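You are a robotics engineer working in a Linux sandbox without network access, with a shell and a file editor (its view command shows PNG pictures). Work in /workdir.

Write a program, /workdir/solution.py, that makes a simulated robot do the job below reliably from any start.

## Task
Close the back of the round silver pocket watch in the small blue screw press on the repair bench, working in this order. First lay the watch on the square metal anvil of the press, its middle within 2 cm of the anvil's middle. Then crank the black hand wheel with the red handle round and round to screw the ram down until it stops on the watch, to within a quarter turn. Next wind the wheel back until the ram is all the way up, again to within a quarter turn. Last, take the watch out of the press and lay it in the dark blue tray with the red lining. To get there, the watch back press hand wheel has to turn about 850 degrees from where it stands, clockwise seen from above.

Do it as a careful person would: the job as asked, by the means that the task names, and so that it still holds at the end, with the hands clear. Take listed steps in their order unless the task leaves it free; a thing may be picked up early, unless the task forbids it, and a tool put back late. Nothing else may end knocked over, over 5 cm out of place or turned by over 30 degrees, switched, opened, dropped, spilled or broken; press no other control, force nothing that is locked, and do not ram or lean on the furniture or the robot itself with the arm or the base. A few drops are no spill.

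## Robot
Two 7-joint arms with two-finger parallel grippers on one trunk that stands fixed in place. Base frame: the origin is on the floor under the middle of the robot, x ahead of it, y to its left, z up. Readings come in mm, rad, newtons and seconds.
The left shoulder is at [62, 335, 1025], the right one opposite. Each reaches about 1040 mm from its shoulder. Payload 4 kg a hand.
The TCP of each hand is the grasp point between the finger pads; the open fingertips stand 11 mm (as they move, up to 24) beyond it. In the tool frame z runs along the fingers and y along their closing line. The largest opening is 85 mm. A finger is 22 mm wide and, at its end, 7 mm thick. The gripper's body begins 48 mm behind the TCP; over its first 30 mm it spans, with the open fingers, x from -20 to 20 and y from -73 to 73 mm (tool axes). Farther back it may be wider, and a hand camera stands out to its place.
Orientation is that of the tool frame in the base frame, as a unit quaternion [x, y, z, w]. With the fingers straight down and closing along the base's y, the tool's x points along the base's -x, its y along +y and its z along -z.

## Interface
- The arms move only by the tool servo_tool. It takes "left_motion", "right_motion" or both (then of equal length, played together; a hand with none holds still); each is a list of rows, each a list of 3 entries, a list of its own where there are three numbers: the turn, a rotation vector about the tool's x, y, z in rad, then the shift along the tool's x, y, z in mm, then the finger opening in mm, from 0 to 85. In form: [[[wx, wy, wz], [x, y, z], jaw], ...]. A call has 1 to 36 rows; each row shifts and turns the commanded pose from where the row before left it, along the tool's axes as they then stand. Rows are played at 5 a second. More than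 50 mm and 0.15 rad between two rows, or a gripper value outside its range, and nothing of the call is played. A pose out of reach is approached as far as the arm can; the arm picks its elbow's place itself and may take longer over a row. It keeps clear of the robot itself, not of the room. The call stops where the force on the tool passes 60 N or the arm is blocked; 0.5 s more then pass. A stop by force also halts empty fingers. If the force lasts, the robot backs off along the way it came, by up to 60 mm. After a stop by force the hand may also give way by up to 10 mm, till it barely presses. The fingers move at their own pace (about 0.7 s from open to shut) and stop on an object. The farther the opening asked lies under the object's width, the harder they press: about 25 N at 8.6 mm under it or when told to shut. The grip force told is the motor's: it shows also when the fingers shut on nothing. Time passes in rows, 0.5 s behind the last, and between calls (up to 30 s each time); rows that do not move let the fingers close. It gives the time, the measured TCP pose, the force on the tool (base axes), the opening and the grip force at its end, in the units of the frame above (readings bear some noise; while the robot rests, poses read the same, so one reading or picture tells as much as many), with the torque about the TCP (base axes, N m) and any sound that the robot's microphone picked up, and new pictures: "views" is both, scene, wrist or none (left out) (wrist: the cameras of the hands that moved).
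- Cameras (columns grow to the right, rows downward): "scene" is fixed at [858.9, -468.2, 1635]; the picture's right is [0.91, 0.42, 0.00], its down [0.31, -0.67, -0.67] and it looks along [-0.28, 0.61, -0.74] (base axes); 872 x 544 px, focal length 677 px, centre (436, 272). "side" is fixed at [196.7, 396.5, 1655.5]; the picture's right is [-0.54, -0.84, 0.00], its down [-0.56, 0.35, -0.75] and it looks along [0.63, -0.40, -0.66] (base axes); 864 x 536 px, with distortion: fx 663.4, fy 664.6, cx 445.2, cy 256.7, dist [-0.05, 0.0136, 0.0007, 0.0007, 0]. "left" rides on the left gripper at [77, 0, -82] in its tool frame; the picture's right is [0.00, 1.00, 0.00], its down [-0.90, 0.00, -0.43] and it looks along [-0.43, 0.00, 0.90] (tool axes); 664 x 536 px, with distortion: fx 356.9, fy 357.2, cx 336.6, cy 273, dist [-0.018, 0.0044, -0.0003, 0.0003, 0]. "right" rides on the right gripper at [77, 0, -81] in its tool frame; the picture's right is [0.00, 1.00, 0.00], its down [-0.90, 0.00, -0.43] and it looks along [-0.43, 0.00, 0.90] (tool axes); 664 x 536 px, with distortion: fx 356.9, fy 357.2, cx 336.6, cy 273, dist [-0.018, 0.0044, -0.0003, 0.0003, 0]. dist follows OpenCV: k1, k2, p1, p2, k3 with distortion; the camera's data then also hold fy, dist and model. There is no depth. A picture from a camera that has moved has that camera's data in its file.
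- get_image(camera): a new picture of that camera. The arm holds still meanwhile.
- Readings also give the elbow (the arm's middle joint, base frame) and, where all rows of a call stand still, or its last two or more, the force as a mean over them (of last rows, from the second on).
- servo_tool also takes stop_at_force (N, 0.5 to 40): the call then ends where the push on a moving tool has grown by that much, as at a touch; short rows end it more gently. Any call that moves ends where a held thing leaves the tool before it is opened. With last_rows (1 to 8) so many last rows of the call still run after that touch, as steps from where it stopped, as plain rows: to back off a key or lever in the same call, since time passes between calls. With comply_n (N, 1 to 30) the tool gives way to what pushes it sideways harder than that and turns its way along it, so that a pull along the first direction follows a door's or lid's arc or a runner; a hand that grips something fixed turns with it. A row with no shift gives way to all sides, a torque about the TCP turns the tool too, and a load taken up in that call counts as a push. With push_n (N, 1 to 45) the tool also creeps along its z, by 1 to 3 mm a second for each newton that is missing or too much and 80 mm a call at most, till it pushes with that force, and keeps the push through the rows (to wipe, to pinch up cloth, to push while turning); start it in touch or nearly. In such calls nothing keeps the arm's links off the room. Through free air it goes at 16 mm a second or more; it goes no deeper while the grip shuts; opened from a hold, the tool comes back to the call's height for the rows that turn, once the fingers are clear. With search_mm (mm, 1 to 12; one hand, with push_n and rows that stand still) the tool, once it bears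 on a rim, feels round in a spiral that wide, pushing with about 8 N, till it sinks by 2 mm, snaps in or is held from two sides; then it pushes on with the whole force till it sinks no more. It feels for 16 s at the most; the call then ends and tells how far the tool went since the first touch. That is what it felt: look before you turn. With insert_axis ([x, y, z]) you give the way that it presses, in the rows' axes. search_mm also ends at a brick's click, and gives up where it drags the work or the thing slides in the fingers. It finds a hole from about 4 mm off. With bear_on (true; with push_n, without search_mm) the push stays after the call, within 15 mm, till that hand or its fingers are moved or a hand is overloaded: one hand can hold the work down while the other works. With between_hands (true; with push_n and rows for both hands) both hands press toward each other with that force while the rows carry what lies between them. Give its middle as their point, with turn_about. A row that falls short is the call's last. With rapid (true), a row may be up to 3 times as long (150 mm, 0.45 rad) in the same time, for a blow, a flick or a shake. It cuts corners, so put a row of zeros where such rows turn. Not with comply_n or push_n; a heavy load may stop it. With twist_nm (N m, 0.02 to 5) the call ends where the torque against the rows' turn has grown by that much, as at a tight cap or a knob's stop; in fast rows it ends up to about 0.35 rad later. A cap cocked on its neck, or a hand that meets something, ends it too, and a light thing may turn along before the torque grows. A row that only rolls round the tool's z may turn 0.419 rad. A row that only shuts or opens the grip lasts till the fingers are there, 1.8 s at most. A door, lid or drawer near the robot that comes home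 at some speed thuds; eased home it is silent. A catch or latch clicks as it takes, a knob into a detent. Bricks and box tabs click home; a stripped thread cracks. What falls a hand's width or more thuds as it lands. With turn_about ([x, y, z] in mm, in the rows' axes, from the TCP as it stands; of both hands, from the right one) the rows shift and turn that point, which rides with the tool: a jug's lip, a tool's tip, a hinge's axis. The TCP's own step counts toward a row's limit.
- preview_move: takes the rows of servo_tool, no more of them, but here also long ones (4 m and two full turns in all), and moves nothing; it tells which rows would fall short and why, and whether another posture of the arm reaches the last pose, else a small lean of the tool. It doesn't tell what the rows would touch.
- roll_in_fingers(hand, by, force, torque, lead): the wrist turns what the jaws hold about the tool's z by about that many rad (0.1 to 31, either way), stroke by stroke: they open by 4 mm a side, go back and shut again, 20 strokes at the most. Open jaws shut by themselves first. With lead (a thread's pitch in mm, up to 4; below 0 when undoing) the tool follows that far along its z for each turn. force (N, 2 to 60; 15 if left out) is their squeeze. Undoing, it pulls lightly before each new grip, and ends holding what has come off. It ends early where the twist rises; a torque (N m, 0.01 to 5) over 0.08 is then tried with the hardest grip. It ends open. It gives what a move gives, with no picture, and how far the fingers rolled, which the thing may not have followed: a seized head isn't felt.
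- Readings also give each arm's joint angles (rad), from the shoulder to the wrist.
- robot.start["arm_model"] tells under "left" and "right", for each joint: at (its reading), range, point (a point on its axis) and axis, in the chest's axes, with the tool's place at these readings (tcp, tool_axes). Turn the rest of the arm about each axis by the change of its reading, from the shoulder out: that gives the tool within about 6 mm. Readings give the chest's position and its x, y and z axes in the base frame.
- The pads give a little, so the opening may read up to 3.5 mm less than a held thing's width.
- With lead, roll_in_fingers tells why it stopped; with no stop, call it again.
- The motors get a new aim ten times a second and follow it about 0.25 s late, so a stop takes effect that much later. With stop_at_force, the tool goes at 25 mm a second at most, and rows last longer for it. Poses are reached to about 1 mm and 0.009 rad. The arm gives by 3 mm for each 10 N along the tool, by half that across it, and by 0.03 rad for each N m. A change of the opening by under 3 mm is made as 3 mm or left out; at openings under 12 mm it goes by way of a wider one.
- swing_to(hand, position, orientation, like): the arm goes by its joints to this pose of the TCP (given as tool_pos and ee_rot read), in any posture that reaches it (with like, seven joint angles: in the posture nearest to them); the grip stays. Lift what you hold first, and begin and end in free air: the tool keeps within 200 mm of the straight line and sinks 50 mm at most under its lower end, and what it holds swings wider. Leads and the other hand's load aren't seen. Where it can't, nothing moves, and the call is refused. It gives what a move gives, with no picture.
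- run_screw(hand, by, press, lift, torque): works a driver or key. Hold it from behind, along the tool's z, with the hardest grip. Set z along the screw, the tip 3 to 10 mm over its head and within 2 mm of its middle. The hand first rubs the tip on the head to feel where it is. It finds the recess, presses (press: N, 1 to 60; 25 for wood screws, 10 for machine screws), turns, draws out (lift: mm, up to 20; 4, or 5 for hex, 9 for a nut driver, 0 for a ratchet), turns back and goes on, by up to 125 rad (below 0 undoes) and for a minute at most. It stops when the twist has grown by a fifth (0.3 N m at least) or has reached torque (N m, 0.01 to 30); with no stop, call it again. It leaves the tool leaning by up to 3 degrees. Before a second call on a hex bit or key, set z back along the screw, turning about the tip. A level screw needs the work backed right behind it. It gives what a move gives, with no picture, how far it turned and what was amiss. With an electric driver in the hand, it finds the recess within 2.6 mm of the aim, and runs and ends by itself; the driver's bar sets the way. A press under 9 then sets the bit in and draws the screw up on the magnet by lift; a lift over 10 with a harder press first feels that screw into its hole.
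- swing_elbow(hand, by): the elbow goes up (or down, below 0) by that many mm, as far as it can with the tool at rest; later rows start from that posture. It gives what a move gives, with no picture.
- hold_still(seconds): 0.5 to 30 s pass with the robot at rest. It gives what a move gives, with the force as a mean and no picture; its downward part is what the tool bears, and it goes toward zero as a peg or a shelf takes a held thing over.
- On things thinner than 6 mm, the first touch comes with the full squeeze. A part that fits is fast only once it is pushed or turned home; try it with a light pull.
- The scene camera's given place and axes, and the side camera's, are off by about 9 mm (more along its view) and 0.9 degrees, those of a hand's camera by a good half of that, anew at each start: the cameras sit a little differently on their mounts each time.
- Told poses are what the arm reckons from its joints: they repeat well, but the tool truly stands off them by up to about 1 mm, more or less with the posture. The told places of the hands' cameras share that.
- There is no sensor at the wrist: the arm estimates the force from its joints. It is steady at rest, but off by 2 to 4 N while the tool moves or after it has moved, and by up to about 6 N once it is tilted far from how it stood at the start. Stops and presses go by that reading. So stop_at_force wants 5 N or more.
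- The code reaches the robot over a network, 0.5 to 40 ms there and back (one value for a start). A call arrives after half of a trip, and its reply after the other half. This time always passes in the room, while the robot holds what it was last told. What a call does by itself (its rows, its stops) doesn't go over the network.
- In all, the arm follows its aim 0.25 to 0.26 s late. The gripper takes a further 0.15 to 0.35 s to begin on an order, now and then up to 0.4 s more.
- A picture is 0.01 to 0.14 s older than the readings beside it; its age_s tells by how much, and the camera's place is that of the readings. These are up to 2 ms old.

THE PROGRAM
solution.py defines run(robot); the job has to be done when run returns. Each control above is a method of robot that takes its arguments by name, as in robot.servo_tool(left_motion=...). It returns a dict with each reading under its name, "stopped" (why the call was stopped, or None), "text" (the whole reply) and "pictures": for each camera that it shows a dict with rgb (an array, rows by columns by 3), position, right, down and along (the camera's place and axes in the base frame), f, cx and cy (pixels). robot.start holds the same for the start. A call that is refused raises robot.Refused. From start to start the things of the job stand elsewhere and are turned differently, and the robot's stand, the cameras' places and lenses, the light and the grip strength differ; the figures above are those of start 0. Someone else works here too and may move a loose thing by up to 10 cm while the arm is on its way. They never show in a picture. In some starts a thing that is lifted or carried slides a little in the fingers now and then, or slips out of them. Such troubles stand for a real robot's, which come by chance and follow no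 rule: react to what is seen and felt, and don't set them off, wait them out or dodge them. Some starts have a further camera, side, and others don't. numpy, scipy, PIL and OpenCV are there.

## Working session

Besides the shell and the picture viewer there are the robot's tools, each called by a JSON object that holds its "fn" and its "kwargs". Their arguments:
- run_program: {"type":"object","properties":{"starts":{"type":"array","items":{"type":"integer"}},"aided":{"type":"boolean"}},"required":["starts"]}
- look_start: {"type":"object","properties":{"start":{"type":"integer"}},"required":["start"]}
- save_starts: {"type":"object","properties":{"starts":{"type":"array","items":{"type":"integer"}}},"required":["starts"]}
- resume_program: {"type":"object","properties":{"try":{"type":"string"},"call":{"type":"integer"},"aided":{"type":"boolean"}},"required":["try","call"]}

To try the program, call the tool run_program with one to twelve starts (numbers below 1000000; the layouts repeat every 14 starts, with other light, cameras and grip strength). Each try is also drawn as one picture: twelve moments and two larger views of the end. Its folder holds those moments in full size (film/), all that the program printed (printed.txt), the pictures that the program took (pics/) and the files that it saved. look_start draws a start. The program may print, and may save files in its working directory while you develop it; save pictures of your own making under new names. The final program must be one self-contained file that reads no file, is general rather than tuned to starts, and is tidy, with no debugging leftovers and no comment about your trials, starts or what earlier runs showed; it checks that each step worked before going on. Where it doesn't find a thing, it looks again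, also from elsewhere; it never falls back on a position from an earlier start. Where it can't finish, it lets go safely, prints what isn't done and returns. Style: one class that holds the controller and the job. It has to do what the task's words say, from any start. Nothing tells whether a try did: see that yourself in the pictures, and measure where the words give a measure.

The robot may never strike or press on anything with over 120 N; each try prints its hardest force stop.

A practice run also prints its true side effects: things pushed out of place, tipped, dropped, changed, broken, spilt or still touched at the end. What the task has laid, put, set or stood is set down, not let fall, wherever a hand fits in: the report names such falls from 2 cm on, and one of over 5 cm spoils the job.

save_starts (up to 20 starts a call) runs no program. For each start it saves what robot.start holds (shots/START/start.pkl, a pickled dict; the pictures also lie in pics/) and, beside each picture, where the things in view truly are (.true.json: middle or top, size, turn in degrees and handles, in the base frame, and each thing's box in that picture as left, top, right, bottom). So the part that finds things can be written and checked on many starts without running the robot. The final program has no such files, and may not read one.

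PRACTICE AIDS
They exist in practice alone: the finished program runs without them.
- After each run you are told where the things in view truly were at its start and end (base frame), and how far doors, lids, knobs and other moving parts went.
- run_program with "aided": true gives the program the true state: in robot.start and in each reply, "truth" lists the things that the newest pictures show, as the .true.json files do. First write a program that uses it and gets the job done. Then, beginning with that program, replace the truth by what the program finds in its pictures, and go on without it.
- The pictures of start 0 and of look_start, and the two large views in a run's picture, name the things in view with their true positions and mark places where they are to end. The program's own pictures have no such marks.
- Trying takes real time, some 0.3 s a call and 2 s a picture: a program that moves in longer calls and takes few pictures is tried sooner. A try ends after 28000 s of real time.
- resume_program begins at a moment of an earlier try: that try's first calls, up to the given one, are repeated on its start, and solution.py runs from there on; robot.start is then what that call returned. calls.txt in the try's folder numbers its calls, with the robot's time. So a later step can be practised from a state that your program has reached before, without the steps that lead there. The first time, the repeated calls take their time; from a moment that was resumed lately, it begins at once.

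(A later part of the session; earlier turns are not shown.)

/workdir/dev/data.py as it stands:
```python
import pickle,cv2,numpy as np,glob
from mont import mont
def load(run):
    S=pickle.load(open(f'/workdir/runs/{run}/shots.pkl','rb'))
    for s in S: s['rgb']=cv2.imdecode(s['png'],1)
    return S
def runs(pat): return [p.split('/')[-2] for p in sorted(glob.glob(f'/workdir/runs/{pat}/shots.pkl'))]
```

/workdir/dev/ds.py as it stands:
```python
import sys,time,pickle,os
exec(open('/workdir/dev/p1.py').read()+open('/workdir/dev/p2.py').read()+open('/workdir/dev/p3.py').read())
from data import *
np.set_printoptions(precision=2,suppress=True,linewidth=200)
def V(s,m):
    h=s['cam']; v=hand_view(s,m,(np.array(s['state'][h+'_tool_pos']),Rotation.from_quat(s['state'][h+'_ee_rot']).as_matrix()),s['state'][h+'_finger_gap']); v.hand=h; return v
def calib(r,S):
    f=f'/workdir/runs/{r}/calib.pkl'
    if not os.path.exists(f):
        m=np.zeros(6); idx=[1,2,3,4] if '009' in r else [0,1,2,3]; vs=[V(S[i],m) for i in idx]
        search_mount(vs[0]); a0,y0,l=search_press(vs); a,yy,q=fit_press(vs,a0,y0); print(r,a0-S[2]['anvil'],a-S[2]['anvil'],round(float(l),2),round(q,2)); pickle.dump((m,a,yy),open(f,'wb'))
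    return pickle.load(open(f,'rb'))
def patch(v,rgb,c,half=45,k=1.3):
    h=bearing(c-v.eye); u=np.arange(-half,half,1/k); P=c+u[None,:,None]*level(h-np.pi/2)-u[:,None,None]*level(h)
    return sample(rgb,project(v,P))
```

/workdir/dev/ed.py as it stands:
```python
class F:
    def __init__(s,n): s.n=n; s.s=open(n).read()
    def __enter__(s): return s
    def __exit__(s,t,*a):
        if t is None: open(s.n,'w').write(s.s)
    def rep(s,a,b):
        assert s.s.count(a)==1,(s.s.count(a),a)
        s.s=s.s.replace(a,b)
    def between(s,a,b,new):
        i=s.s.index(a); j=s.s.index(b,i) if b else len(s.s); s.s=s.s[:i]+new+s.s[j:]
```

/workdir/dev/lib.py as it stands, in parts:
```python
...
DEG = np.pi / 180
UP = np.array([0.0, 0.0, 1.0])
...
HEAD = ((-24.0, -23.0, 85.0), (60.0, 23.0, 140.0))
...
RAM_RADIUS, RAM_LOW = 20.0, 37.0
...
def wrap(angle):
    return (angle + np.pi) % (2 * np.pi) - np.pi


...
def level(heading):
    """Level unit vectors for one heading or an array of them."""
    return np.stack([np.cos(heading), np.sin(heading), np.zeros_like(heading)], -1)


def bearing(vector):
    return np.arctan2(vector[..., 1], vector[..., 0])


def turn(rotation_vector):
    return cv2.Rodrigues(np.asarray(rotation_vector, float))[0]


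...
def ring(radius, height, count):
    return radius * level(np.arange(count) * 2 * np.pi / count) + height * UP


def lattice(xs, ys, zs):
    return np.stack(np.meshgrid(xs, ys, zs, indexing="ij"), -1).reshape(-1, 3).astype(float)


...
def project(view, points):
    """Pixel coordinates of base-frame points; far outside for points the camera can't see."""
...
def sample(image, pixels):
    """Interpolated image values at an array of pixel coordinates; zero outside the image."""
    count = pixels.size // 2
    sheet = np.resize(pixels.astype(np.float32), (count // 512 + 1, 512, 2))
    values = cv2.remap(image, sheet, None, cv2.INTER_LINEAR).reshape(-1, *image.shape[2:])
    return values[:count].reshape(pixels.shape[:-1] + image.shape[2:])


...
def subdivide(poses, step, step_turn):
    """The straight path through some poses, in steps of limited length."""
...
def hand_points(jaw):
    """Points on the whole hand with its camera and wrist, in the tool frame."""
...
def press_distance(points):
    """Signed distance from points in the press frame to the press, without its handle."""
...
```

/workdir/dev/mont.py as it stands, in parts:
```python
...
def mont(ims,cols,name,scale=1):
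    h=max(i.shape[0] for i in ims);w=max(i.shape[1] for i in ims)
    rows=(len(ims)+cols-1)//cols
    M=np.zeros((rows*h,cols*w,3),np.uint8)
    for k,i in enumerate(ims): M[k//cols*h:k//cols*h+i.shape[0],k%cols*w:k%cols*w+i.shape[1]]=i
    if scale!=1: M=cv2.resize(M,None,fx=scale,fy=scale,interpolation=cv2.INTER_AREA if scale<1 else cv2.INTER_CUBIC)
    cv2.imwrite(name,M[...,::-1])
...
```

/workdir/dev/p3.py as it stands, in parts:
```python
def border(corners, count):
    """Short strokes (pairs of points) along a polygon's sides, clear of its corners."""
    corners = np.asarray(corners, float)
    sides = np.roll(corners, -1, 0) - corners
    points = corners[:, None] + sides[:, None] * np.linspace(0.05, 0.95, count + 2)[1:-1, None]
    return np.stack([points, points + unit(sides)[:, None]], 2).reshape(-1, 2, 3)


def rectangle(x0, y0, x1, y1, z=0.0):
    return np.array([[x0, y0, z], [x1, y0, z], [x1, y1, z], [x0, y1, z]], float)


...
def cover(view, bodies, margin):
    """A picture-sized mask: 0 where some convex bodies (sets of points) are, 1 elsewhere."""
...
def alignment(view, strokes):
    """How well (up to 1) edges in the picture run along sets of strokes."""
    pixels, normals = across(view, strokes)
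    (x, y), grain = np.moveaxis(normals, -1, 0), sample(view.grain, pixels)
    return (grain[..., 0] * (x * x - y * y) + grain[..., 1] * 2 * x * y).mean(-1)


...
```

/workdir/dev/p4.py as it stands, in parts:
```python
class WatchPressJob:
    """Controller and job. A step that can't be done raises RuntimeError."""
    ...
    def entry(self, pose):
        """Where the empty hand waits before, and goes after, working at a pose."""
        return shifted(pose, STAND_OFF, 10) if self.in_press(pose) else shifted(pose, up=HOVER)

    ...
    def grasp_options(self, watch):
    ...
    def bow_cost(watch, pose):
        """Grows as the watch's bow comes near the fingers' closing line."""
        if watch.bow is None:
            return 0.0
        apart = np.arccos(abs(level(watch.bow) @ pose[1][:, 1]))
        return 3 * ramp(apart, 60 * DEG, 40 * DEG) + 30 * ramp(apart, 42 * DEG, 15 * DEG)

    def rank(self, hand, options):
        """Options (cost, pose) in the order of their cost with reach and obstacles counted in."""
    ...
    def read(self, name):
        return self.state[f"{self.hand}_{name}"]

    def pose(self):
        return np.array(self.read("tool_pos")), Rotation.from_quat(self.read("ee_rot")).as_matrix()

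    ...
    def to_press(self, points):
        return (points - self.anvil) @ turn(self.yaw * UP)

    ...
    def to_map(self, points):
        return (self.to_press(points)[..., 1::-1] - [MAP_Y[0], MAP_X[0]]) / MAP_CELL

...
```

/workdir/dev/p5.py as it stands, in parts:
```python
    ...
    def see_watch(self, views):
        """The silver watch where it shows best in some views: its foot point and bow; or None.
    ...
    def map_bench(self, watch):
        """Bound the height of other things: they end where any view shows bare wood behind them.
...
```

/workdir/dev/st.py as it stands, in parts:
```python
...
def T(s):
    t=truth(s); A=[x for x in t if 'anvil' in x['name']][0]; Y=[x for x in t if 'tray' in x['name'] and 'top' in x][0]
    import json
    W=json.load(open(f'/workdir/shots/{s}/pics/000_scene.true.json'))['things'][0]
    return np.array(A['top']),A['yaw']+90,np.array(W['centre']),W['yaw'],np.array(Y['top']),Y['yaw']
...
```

View /workdir/dev/a.png

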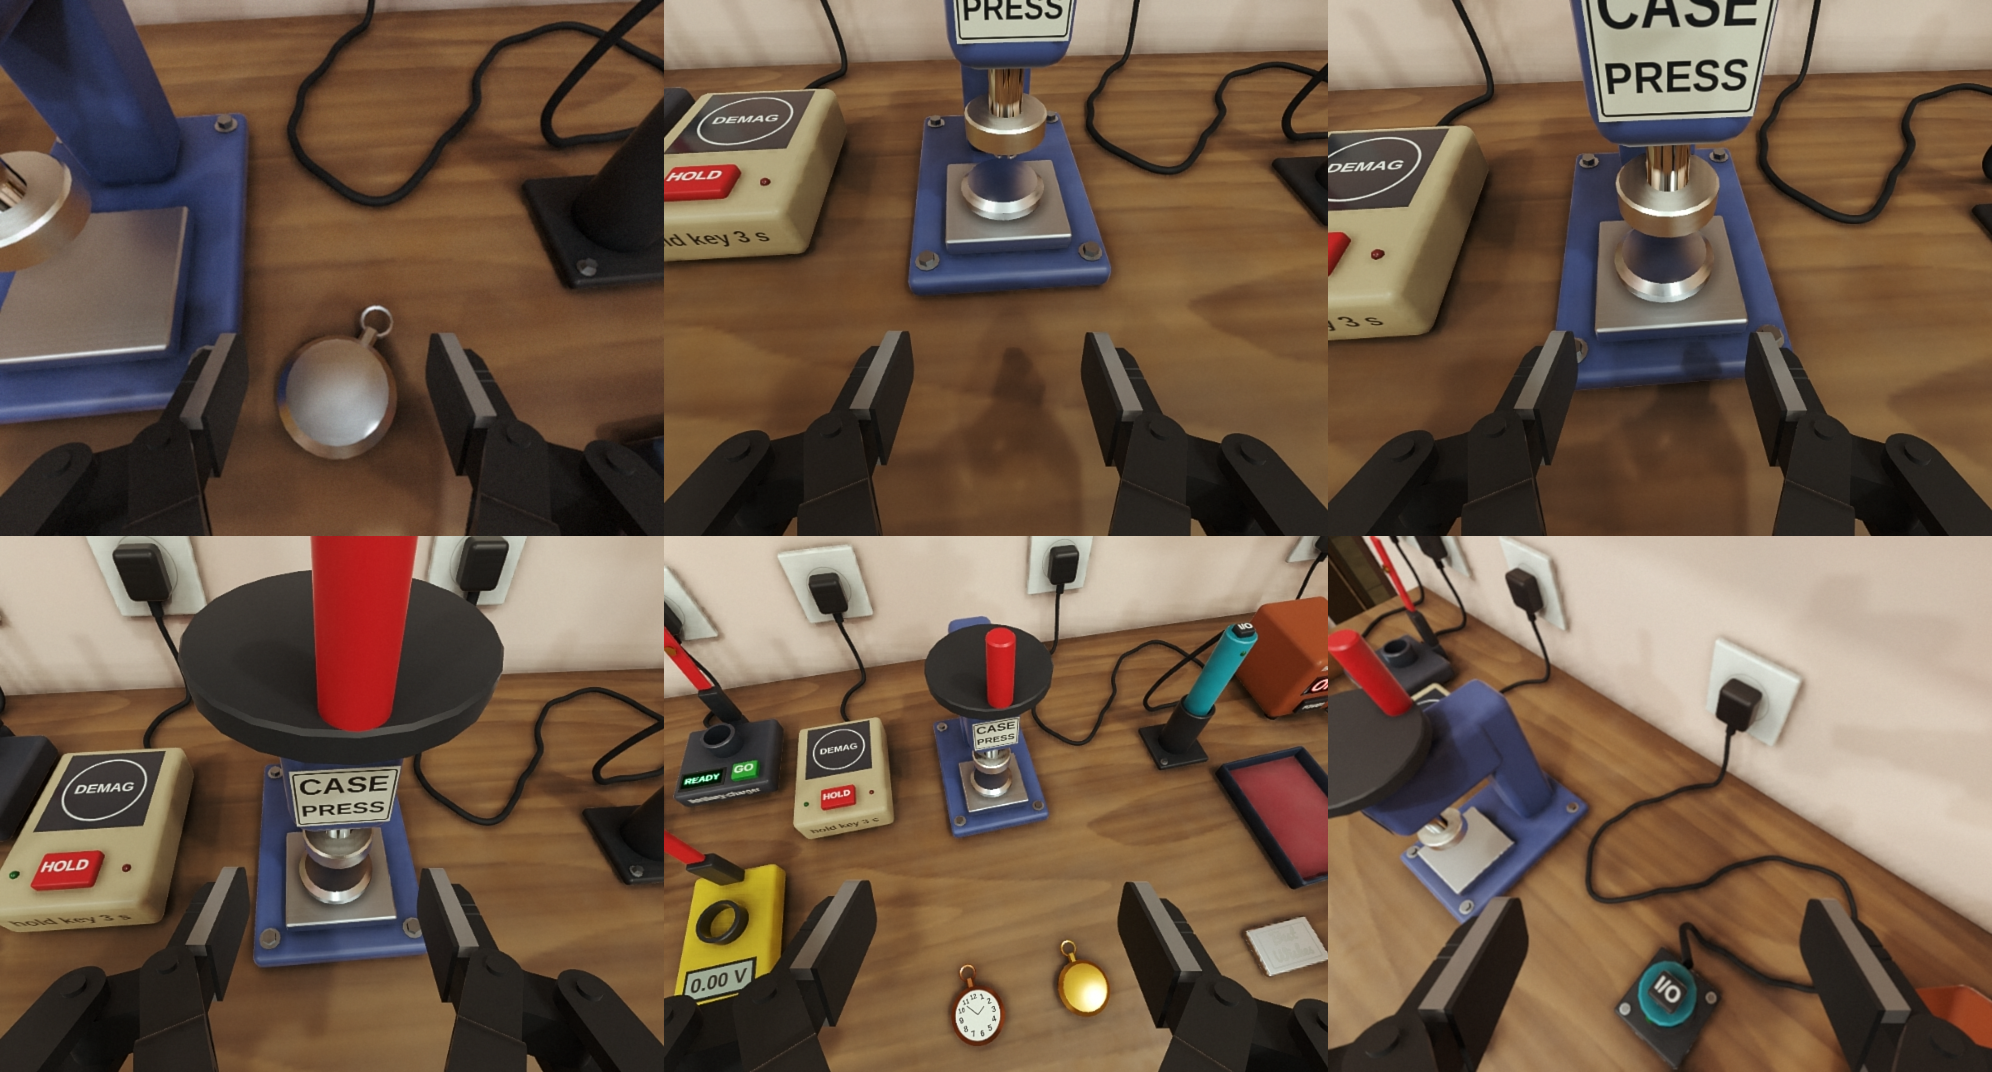

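```bash
cd /workdir/dev; cat > rj.py <<'E'
from ds import *
import ds; exec(open('p4.py').read()+open('p5.py').read(),vars(ds))
def rejob(r,i=None):
    """the job as it stood at picture i of a run"""
    S=load(runs('*'+r)[-1]); i=i or [k for k,s in enumerate(S) if s['tray']][0]; s=S[i]
    start=pickle.load(open('../shots/0/start.pkl','rb')); J=ds.WatchPressJob(SimpleNamespace(start=start))
    J.anvil,J.yaw,J.hand,J.tray,J.palettes,J.state=s['anvil'],s['yaw'],s['cam'],s['tray'],s['pal'],s['state']; J.mounts[J.hand]=s['mount']
    J.views=[V(t,s['mount']) for t in S[:i] if 'survey' in t['tag'] or 'find_tray' in t['tag']]; J.aim=J.pose()
    return J,S
E
cat > t9.py <<'E'
from rj import *
J,S=rejob('start105'); w=J.see_watch(J.views); J.map_bench(w); print(J.to_press(w.foot),J.to_press(J.tray.middle))
for c,p in sorted(J.rank('left',J.grasp_options(w)),key=lambda o:bearing(o[1][1][:,2])):
    P=np.array([q+hand_points(62)@a.T for q,a in subdivide([J.entry(p),p],20,.1)]); L=J.to_press(P); d=press_distance(L); k=np.unravel_index(d.argmin(),d.shape)
    print(round(wrap(bearing(p[1][:,2])-J.yaw)/DEG),round(c,1),'bow',round(J.bow_cost(w,p),1),'press',d.min().round(1),L[k].round(),hand_points(62)[k[1]],'rel',(sample(J.relief,J.to_map(P))-P[...,2]+J.bench).max().round())
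E
python t9.py
```

```text
[-53.32 -97.3  -28.  ] [-140. -284.  -24.]
-70 76.4 bow 0.9 press -11.7 [-12. -10. 116.] [ 19.  -68.4 -88. ] rel -4.0
-65 51.9 bow 0.2 press -6.1 [-18. -11. 121.] [-19.  -68.4 -55. ] rel -4.0
-60 42.2 bow 0.0 press -3.9 [-21. -17. 161.] [ 19.  -68.4 -70. ] rel -4.0
-55 41.8 bow 0.0 press -4.4 [-29. -31.  -4.] [-19.   -58.   -28.11] rel -4.0
-50 41.4 bow 0.0 press -3.9 [-35. -12. 161.] [ 19.  -68.4 -70. ] rel -4.0
-45 41.1 bow 0.0 press -3.9 [-43. -11. 161.] [ 19.  -68.4 -70. ] rel -4.0
-40 17.9 bow 0.0 press 1.4 [-38. -53. -12.] [-11.   -44.    -4.11] rel -4.0
-35 12.3 bow 0.0 press 0.9 [-34. -57. -18.] [-11.   -44.     7.89] rel -4.0
-30 7.4 bow 0.0 press -0.7 [-37. -56. -18.] [-11.   -44.     7.89] rel -4.0
-25 12.2 bow 0.0 press -1.9 [-41. -55. -18.] [-11.   -44.     7.89] rel -4.0
-20 15.7 bow 0.0 press -2.8 [-45. -54. -18.] [-11.   -44.     7.89] rel -4.0
-15 17.2 bow 0.0 press -3.3 [-48. -53. -18.] [-11.   -44.     7.89] rel -4.0
-10 1.6 bow 0.0 press 0.6 [-52. -53. -18.] [-11.   -44.     7.89] rel -4.0
-5 0.0 bow 0.0 press 3.1 [-49. -60. -24.] [-11.   -38.    17.89] rel -4.0
0 0.6 bow 0.6 press 2.8 [-52. -59. -24.] [-11.   -38.    17.89] rel -4.0
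5 1.3 bow 1.3 press 4.5 [-55. -59. -24.] [-11.   -38.    17.89] rel -4.0
10 2.1 bow 2.1 press 6.9 [-46. -57.  -6.] [ 11.   -38.    17.89] rel -4.0
15 3.6 bow 3.6 press 6.8 [-50. -57.  -6.] [ 11.   -38.    17.89] rel -4.0
20 9.5 bow 9.3 press 7.0 [-53. -57.  -6.] [ 11.   -38.    17.89] rel -4.0
25 15.2 bow 14.9 press 8.4 [-57. -57.  -6.] [ 11.   -38.    17.89] rel -4.0
30 20.9 bow 20.4 press 10.9 [-60. -57.  -6.] [ 11.   -38.    17.89] rel -4.0
35 26.6 bow 26.0 press 12.7 [-60. -64.  -6.] [ 11.   -31.    17.89] rel -4.0
40 32.4 bow 31.5 press 15.0 [-62. -65.  -6.] [ 11.   -31.    17.89] rel -4.0
45 34.1 bow 33.0 press 17.6 [-65. -65.  -6.] [ 11.   -31.    17.89] rel -4.0
50 34.4 bow 33.0 press 20.4 [-68. -67.  -6.] [ 11.   -31.    17.89] rel -4.0
55 34.7 bow 33.0 press 23.2 [-71. -68.  -6.] [ 11.   -31.    17.89] rel -4.0
60 35.0 bow 33.0 press 26.0 [-73. -70.  -6.] [ 11.   -31.    17.89] rel -4.0
65 35.4 bow 33.0 press 28.9 [-75. -71.  -6.] [ 11.   -31.    17.89] rel -4.0
70 35.8 bow 33.0 press 31.7 [-78. -73.  -6.] [ 11.   -31.    17.89] rel -4.0
```

```bash
cd /workdir/dev; cat st.py; cat > t10.py <<'E'
from ds import *
from st import T
for n in range(14):
    o=[]
    for k in (n,n+14,n+28,n+42):
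        A,y,W,wy,Y,ty=T(k); R=turn(y*DEG*UP)
        o.append((round(A[0]),round(A[1]),round(y)))
        if k<28: o.append(('w',*((W-A)@R)[:2].round().astype(int).tolist(),round(wrap((wy+90-y)*DEG)/DEG),'t',*((Y-A)@R)[:2].round().astype(int).tolist()))
    print(n,*o)
E
python t10.py
```

```text
from tr import truth
import numpy as np,pickle
def T(s):
    t=truth(s); A=[x for x in t if 'anvil' in x['name']][0]; Y=[x for x in t if 'tray' in x['name'] and 'top' in x][0]
    import json
    W=json.load(open(f'/workdir/shots/{s}/pics/000_scene.true.json'))['things'][0]
    return np.array(A['top']),A['yaw']+90,np.array(W['centre']),W['yaw'],np.array(Y['top']),Y['yaw']
if __name__=='__main__':
  for l in range(14):
    o=[]
    for s in range(l,60,14):
        A,y,W,wy,Y,ty=T(s); d=pickle.load(open(f'../shots/{s}/start.pkl','rb')); o.append((A[:2].astype(int).tolist(),int(y),len(d['pictures'])))
    a=np.radians(y); M=np.array([[np.cos(a),np.sin(a)],[-np.sin(a),np.cos(a)]])
    print(l,*o,'W',(M@(W-A)[:2]).round(),'T',(M@(Y-A)[:2]).round())
  print({(d['pictures']['left']['f'],d['pictures']['left']['rgb'].shape) for d in (pickle.load(open(f'../shots/{s}/start.pkl','rb')) for s in range(0,60,6))})
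0 (811, 152, 6) ('w', -122, 54, 0, 't', -109, -185) (921, 64, 6) ('w', -122, 53, 0, 't', -108, -186) (821, 53, 6) (811, 153, 6)
1 (882, 167, -2) ('w', -86, -85, 1, 't', -69, -402) (842, 469, -2) ('w', -86, -85, 1, 't', -69, -403) (842, 469, -2) (882, 167, -2)
2 (809, -324, -41) ('w', -126, 11, -32, 't', -87, -139) (809, -324, -41) ('w', -126, 11, -32, 't', -87, -139) (809, -324, -41) (809, -324, -41)
3 (922, -141, -46) ('w', -144, -43, -174, 't', -127, -191) (922, -141, -46) ('w', -144, -43, -174, 't', -127, -191) (922, -141, -46) (922, -141, -46)
4 (834, 256, -6) ('w', -9, -135, -125, 't', -67, -366) (834, 256, -6) ('w', -9, -135, -125, 't', -67, -366) (834, 256, -6) (834, 256, -6)
5 (833, 96, 2) ('w', -62, -237, 147, 't', -124, -394) (833, 96, 2) ('w', -62, -237, 147, 't', -124, -394) (833, 96, 2) (833, 96, 2)
6 (869, 106, 5) ('w', -94, -65, -106, 't', -116, -206) (869, 106, 5) ('w', -94, -65, -106, 't', -116, -206) (869, 106, 5) (869, 106, 5)
7 (831, 434, -5) ('w', -54, -97, -36, 't', -139, -287) (831, 434, -5) ('w', -54, -97, -36, 't', -139, -287) (831, 434, -5) (831, 434, -5)
8 (933, -268, -52) ('w', -183, -50, -99, 't', -136, -244) (933, -268, -52) ('w', -183, -50, -99, 't', -136, -244) (933, -269, -52) (933, -268, -52)
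9 (910, -209, -44) ('w', -164, 0, -139, 't', -113, -185) (910, -209, -44) ('w', -164, 0, -139, 't', -112, -186) (910, -209, -44) (910, -209, -44)
10 (848, 147, -1) ('w', -84, -41, 27, 't', -110, -346) (848, 147, -1) ('w', -84, -41, 27, 't', -110, -346) (848, 147, -1) (848, 147, -1)
11 (928, -146, -41) ('w', -131, 98, 169, 't', -109, -173) (848, 8, 4) ('w', -131, 98, 169, 't', -109, -174) (848, 8, 4) (928, -146, -41)
12 (665, -666, -84) ('w', -110, -128, 89, 't', -100, -337) (941, 0, -39) ('w', -109, -129, 89, 't', -99, -337) (941, 0, -39) (941, 0, -39)
13 (945, -133, -44) ('w', -136, -195, -121, 't', -77, -407) (867, 126, 1) ('w', -134, -196, -121, 't', -76, -407) (867, 126, 1) (867, 126, 1)
```

```bash
cd /workdir/dev; cat > t11.py <<'E'
from rj import *
# gather views of the watch on the anvil (and of the bare anvil)
D=[]
for r in runs('009*')+runs('008*')[1:]+runs('01*'):
    S=load(r); old=r[:3]<'010'
    if old: m,a,y=calib(r,S)
    on=False; n=0
    for i,s in enumerate(S):
        if s['cam']=='scene': continue
        if not old: m,a,y=S[-1]['mount'],S[-1]['anvil'],S[-1]['yaw']
        if 'slide' in s['tag']: on=True; D.append((r,i,s,m,a,y,False)); continue
        if 'put_in' in s['tag']: on=False
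        if on and 'crank' not in s['tag'] and n<7: D.append((r,i,s,m,a,y,True)); n+=1
        elif not on and (i<7 or 'put_in' in s['tag']): D.append((r,i,s,m,a,y,False))
pickle.dump(D,open('anvil.pkl','wb')); print(len(D),sum(d[-1] for d in D))
ims=[]
for r,i,s,m,a,y,on in D:
    if on and 'pick' in s['tag']:
        v=V(s,m); c=project(v,a+12*UP).astype(int); ims.append(cv2.resize(s['rgb'][c[1]-70:c[1]+70,c[0]-80:c[0]+80],None,fx=1.4,fy=1.4))
mont(ims[:40],8,'a.png')
E
python t11.py
```

```text
300 98
```

View /workdir/dev/a.png

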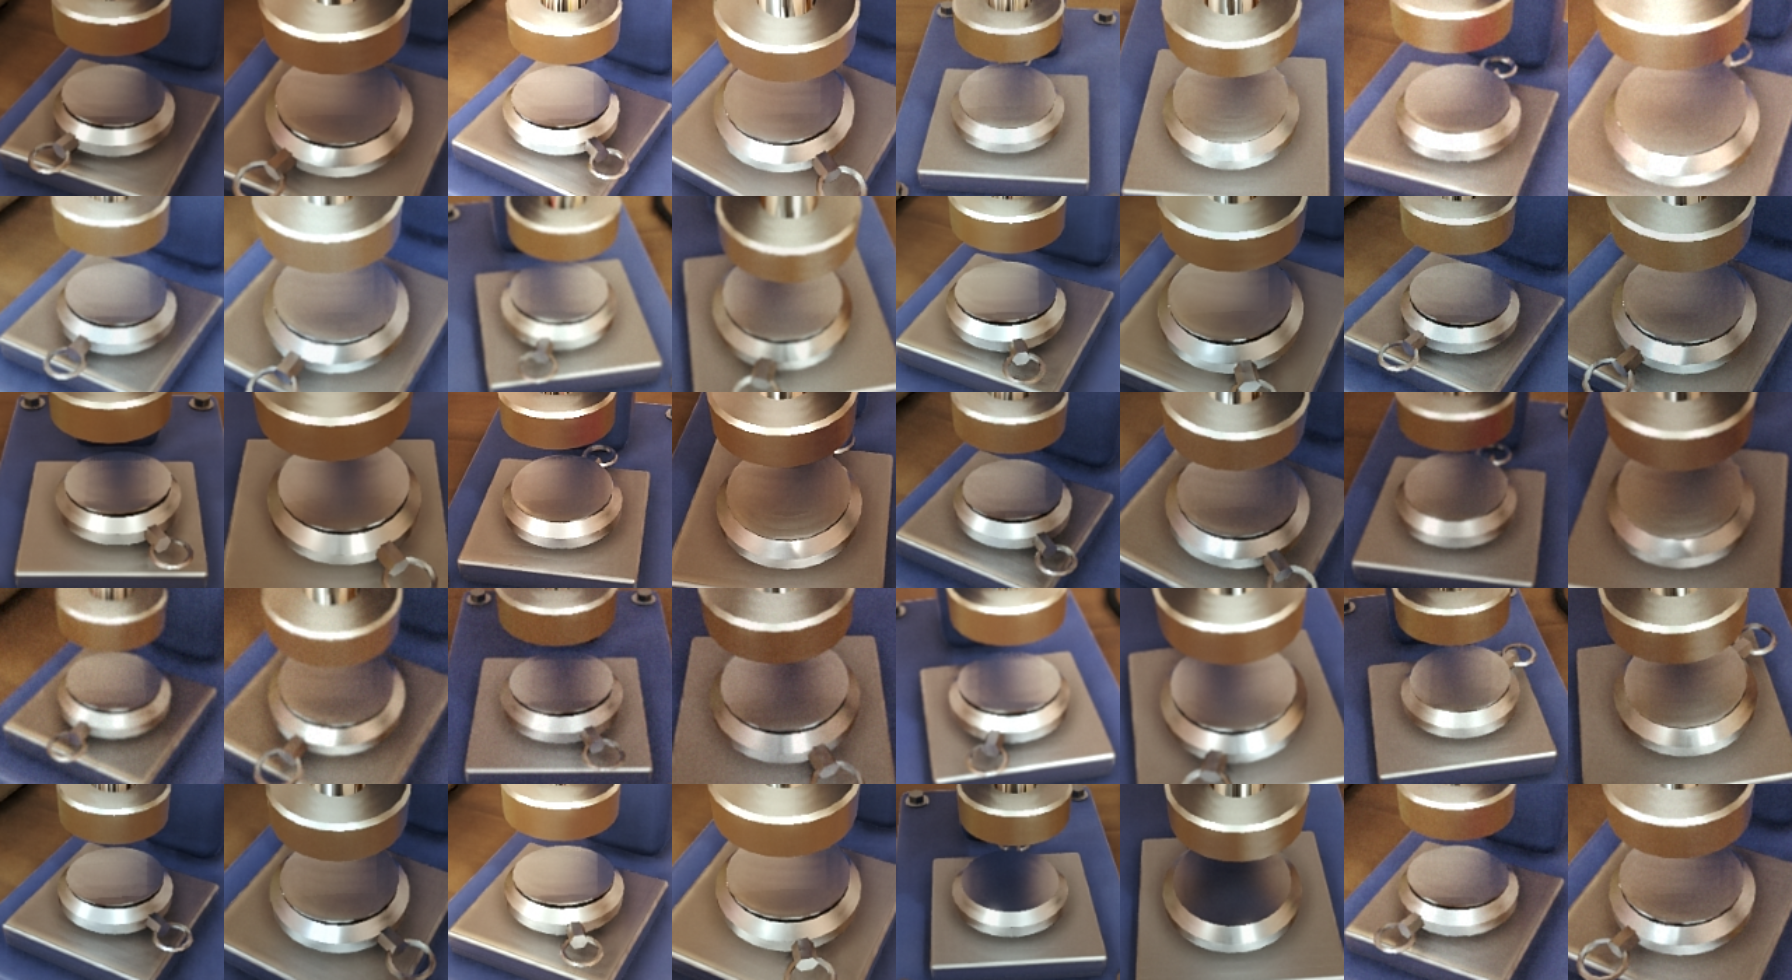

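```bash
cd /workdir/dev; cat > t12.py <<'E'
from rj import *
D=pickle.load(open('anvil.pkl','rb'))
def rings(view,feet,rs): return np.array([alignment(view, feet[:, None, None] + border(ring(r, h, 24), 1)) for r,h in rs])
on=[];off=[]
for r,i,s,m,a,y,o in D:
    v=V(s,m)
    ram=a+np.vstack([ring(RAM_RADIUS,z,12) for z in (RAM_LOW,HEAD[1][2])]); v.grain*=cover(v,[ram],2)[...,None]
    sp=np.arange(-30,31.); feet=a+lattice(sp,sp,[0]); R=rings(v,feet,[(20.2,16.3),(24.2,11.5)])
    out=[]
    for sc in (.7*R[0]+.3*R[1],.5*R[0]+.5*R[1]):
        k=sc.argmax(); far=sc[np.linalg.norm(feet-feet[k],axis=1)>5].max()
        t=np.array(s['truth'][0]['centre']) if s['truth'] and s['truth'][0]['name']=='pocket watch' else a
        out+=[sc[k],sc[k]-far,np.linalg.norm((feet[k]-t)[:2])]
    (on if o else off).append((r[4:],i,round(np.linalg.norm(v.eye-a)),np.array(out)))
print('on'); [print(*x) for x in sorted(on,key=lambda x:x[3][0])[:12]]
print('err'); [print(*x) for x in sorted(on,key=lambda x:-x[3][2])[:6]]
print('margin'); [print(*x) for x in sorted(on,key=lambda x:x[3][1])[:6]]
print('off'); [print(*x) for x in sorted(off,key=lambda x:-x[3][0])[:8]]
E
python t12.py
```

```text
on
start100 33 173 [0.38 0.07 1.13 0.4  0.12 1.13]
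start5 33 357 [0.38 0.01 1.69 0.42 0.06 1.69]
start9 33 359 [0.39 0.   1.21 0.42 0.03 1.21]
start2 37 356 [0.4  0.05 7.94 0.41 0.06 7.28]
start58 32 355 [0.41 0.06 9.02 0.39 0.07 9.02]
start4 32 355 [0.41 0.05 9.62 0.41 0.02 8.48]
start15 36 173 [0.41 0.12 1.76 0.39 0.11 1.03]
start15 33 356 [ 0.41  0.08 10.68  0.4   0.06  9.7 ]
start11 33 357 [0.41 0.02 8.18 0.4  0.01 8.37]
start108 35 175 [0.42 0.05 1.41 0.4  0.08 1.  ]
start2 40 174 [0.42 0.17 0.59 0.42 0.16 0.59]
start3 33 354 [0.42 0.   0.46 0.45 0.03 0.46]
err
start15 33 356 [ 0.41  0.08 10.68  0.4   0.06  9.7 ]
start4 32 355 [0.41 0.05 9.62 0.41 0.02 8.48]
start58 32 355 [0.41 0.06 9.02 0.39 0.07 9.02]
start11 33 357 [0.41 0.02 8.18 0.4  0.01 8.37]
start2 37 356 [0.4  0.05 7.94 0.41 0.06 7.28]
start5 34 214 [0.57 0.26 4.12 0.56 0.25 4.12]
margin
start3 33 354 [0.42 0.   0.46 0.45 0.03 0.46]
start9 33 359 [0.39 0.   1.21 0.42 0.03 1.21]
start5 33 357 [0.38 0.01 1.69 0.42 0.06 1.69]
start11 33 357 [0.41 0.02 8.18 0.4  0.01 8.37]
start108 36 240 [0.45 0.02 1.   0.45 0.05 1.  ]
start12 32 358 [0.42 0.03 1.04 0.44 0.03 1.04]
off
start11 0 806 [  0.37   0.04 184.28   0.37   0.04 184.28]
start110 0 445 [ 0.37  0.04 34.48  0.36  0.04 34.48]
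start5 2 475 [  0.37   0.04 269.02   0.36   0.03 269.02]
start104 1 475 [ 0.36  0.04 28.28  0.37  0.06 28.28]
start13 0 845 [  0.36   0.01 218.04   0.37   0.04 216.95]
start2 0 713 [  0.36   0.02 135.93   0.36   0.02 135.93]
start103 1 474 [  0.35   0.04 270.51   0.35   0.04 270.51]
start4 2 415 [  0.35   0.04 115.68   0.34   0.03 115.68]
```

```bash
cd /workdir/dev; cat > t12.py <<'E'
from rj import *
D=pickle.load(open('anvil.pkl','rb'))
def arc(view,feet,r,h,lim):
    st=border(ring(r,h,24),1); st=st[level(bearing(st[:,0]))@level(bearing(view.eye-feet[0]))>lim]
    return alignment(view, feet[:, None, None] + st)
on=[];off=[]
for r,i,s,m,a,y,o in D:
    v=V(s,m)
    ram=a+np.vstack([ring(RAM_RADIUS,z,12) for z in (RAM_LOW,HEAD[1][2])]); v.grain*=cover(v,[ram],2)[...,None]
    sp=np.arange(-30,31.); feet=a+lattice(sp,sp,[0]); F,B,Fn,Bn=[arc(v,feet,*x) for x in [(20.2,16.3,-2),(24.2,11.5,-2),(20.2,16.3,-.3),(24.2,11.5,-.3)]]
    out=[]
    for sc in (.7*F+.3*B,.5*Fn+.5*Bn,np.minimum(Fn,Bn)):
        k=sc.argmax(); far=sc[np.linalg.norm(feet-feet[k],axis=1)>5].max()
        t=np.array(s['truth'][0]['centre']) if o and s['truth'] and s['truth'][0]['name']=='pocket watch' else a
        out+=[[sc[k],sc[k]-far,np.linalg.norm((feet[k]-t)[:2])]]
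    (on if o else off).append((np.linalg.norm(v.eye-a),np.array(out)))
for lo,hi in ((0,190),(190,235),(235,330),(330,2000)):
    A=np.array([x[1] for x in on if lo<x[0]<hi]); B=np.array([x[1] for x in off if lo<x[0]<hi]); print(lo,hi,len(A),len(B))
    for k in range(3): print('  ',k,*(['min',A[:,k,0].min().round(2),'margin',A[:,k,1].min().round(2),'err',np.percentile(A[:,k,2],[50,90,100])] if len(A) else []),*(['off',B[:,k,0].max().round(2)] if len(B) else []))
E
python t12.py
```

```text
0 190 21 3
   0 min 0.38 margin 0.05 err [1.   1.76 3.  ] off 0.27
   1 min 0.57 margin 0.1 err [0.91 1.76 2.47] off 0.41
   2 min 0.49 margin 0.04 err [0.91 2.   2.47] off 0.38
190 235 63 30
   0 min 0.46 margin 0.17 err [1.13 2.24 4.12] off 0.29
   1 min 0.67 margin 0.13 err [1.13 2.21 4.12] off 0.46
   2 min 0.57 margin 0.11 err [1.   2.19 4.12] off 0.45
235 330 1 36
   0 min 0.45 margin 0.02 err [1. 1. 1.] off 0.31
   1 min 0.7 margin 0.07 err [1. 1. 1.] off 0.47
   2 min 0.67 margin 0.13 err [1. 1. 1.] off 0.45
330 2000 13 133
   0 min 0.38 margin 0.0 err [ 2.24  9.5  10.68] off 0.37
   1 min 0.61 margin 0.04 err [ 2.24  9.5  10.55] off 0.55
   2 min 0.56 margin 0.0 err [7.02 9.4  9.51] off 0.54
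```

```bash
cd /workdir/dev; python - <<'E'
from ed import F
with F('t12.py') as f:
    f.rep("v.grain*=cover(v,[ram],2)[...,None]","sides=[a+lattice([-35,-33],[-35,35],[-13,0])@turn((y+k*np.pi/2)*UP).T for k in range(4) if level(y+k*np.pi/2)@(a-v.eye)>-20]; v.grain*=cover(v,[ram,*sides],2)[...,None]")
E
python t12.py
```

```text
0 190 21 3
   0 min 0.38 margin 0.05 err [1.   1.76 3.  ] off 0.21
   1 min 0.57 margin 0.1 err [0.91 1.76 2.47] off 0.21
   2 min 0.49 margin 0.15 err [0.91 2.   2.47] off 0.17
190 235 63 30
   0 min 0.46 margin 0.18 err [1.13 2.24 4.12] off 0.25
   1 min 0.66 margin 0.13 err [1.13 2.21 4.12] off 0.38
   2 min 0.57 margin 0.11 err [1.   2.19 4.12] off 0.34
235 330 1 36
   0 min 0.45 margin 0.02 err [1. 1. 1.] off 0.3
   1 min 0.7 margin 0.07 err [1. 1. 1.] off 0.35
   2 min 0.67 margin 0.13 err [1. 1. 1.] off 0.32
330 2000 13 133
   0 min 0.38 margin 0.0 err [2.24 9.5  9.7 ] off 0.34
   1 min 0.59 margin 0.04 err [2.24 9.37 9.7 ] off 0.45
   2 min 0.55 margin 0.0 err [7.02 9.32 9.51] off 0.42
```

```bash
cd /workdir/dev; python - <<'E'
from ed import F
with F('t12.py') as f:
    f.between("sides=[","\n    sp=","v.grain*=(cover(v,[ram],2)*(1-cover(v,[a+rectangle(-31,-31,31,31)@turn(y*UP).T],0)))[...,None]")
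E
python t12.py
```

```text
0 190 21 3
   0 min 0.38 margin 0.05 err [1.   1.76 3.  ] off 0.11
   1 min 0.57 margin 0.1 err [0.91 1.76 2.47] off 0.11
   2 min 0.49 margin 0.15 err [0.91 2.   2.47] off 0.06
190 235 63 30
   0 min 0.43 margin 0.13 err [1.21 2.84 4.12] off 0.14
   1 min 0.63 margin 0.13 err [1.13 2.41 4.12] off 0.17
   2 min 0.56 margin 0.1 err [1.   2.19 4.12] off 0.12
235 330 1 36
   0 min 0.45 margin 0.02 err [1. 1. 1.] off 0.15
   1 min 0.7 margin 0.07 err [1. 1. 1.] off 0.19
   2 min 0.67 margin 0.13 err [1. 1. 1.] off 0.16
330 2000 13 133
   0 min 0.38 margin 0.0 err [ 2.24  9.5  10.68] off 0.27
   1 min 0.6 margin 0.04 err [ 2.24  9.5  10.55] off 0.33
   2 min 0.56 margin 0.0 err [7.02 9.32 9.51] off 0.28
```

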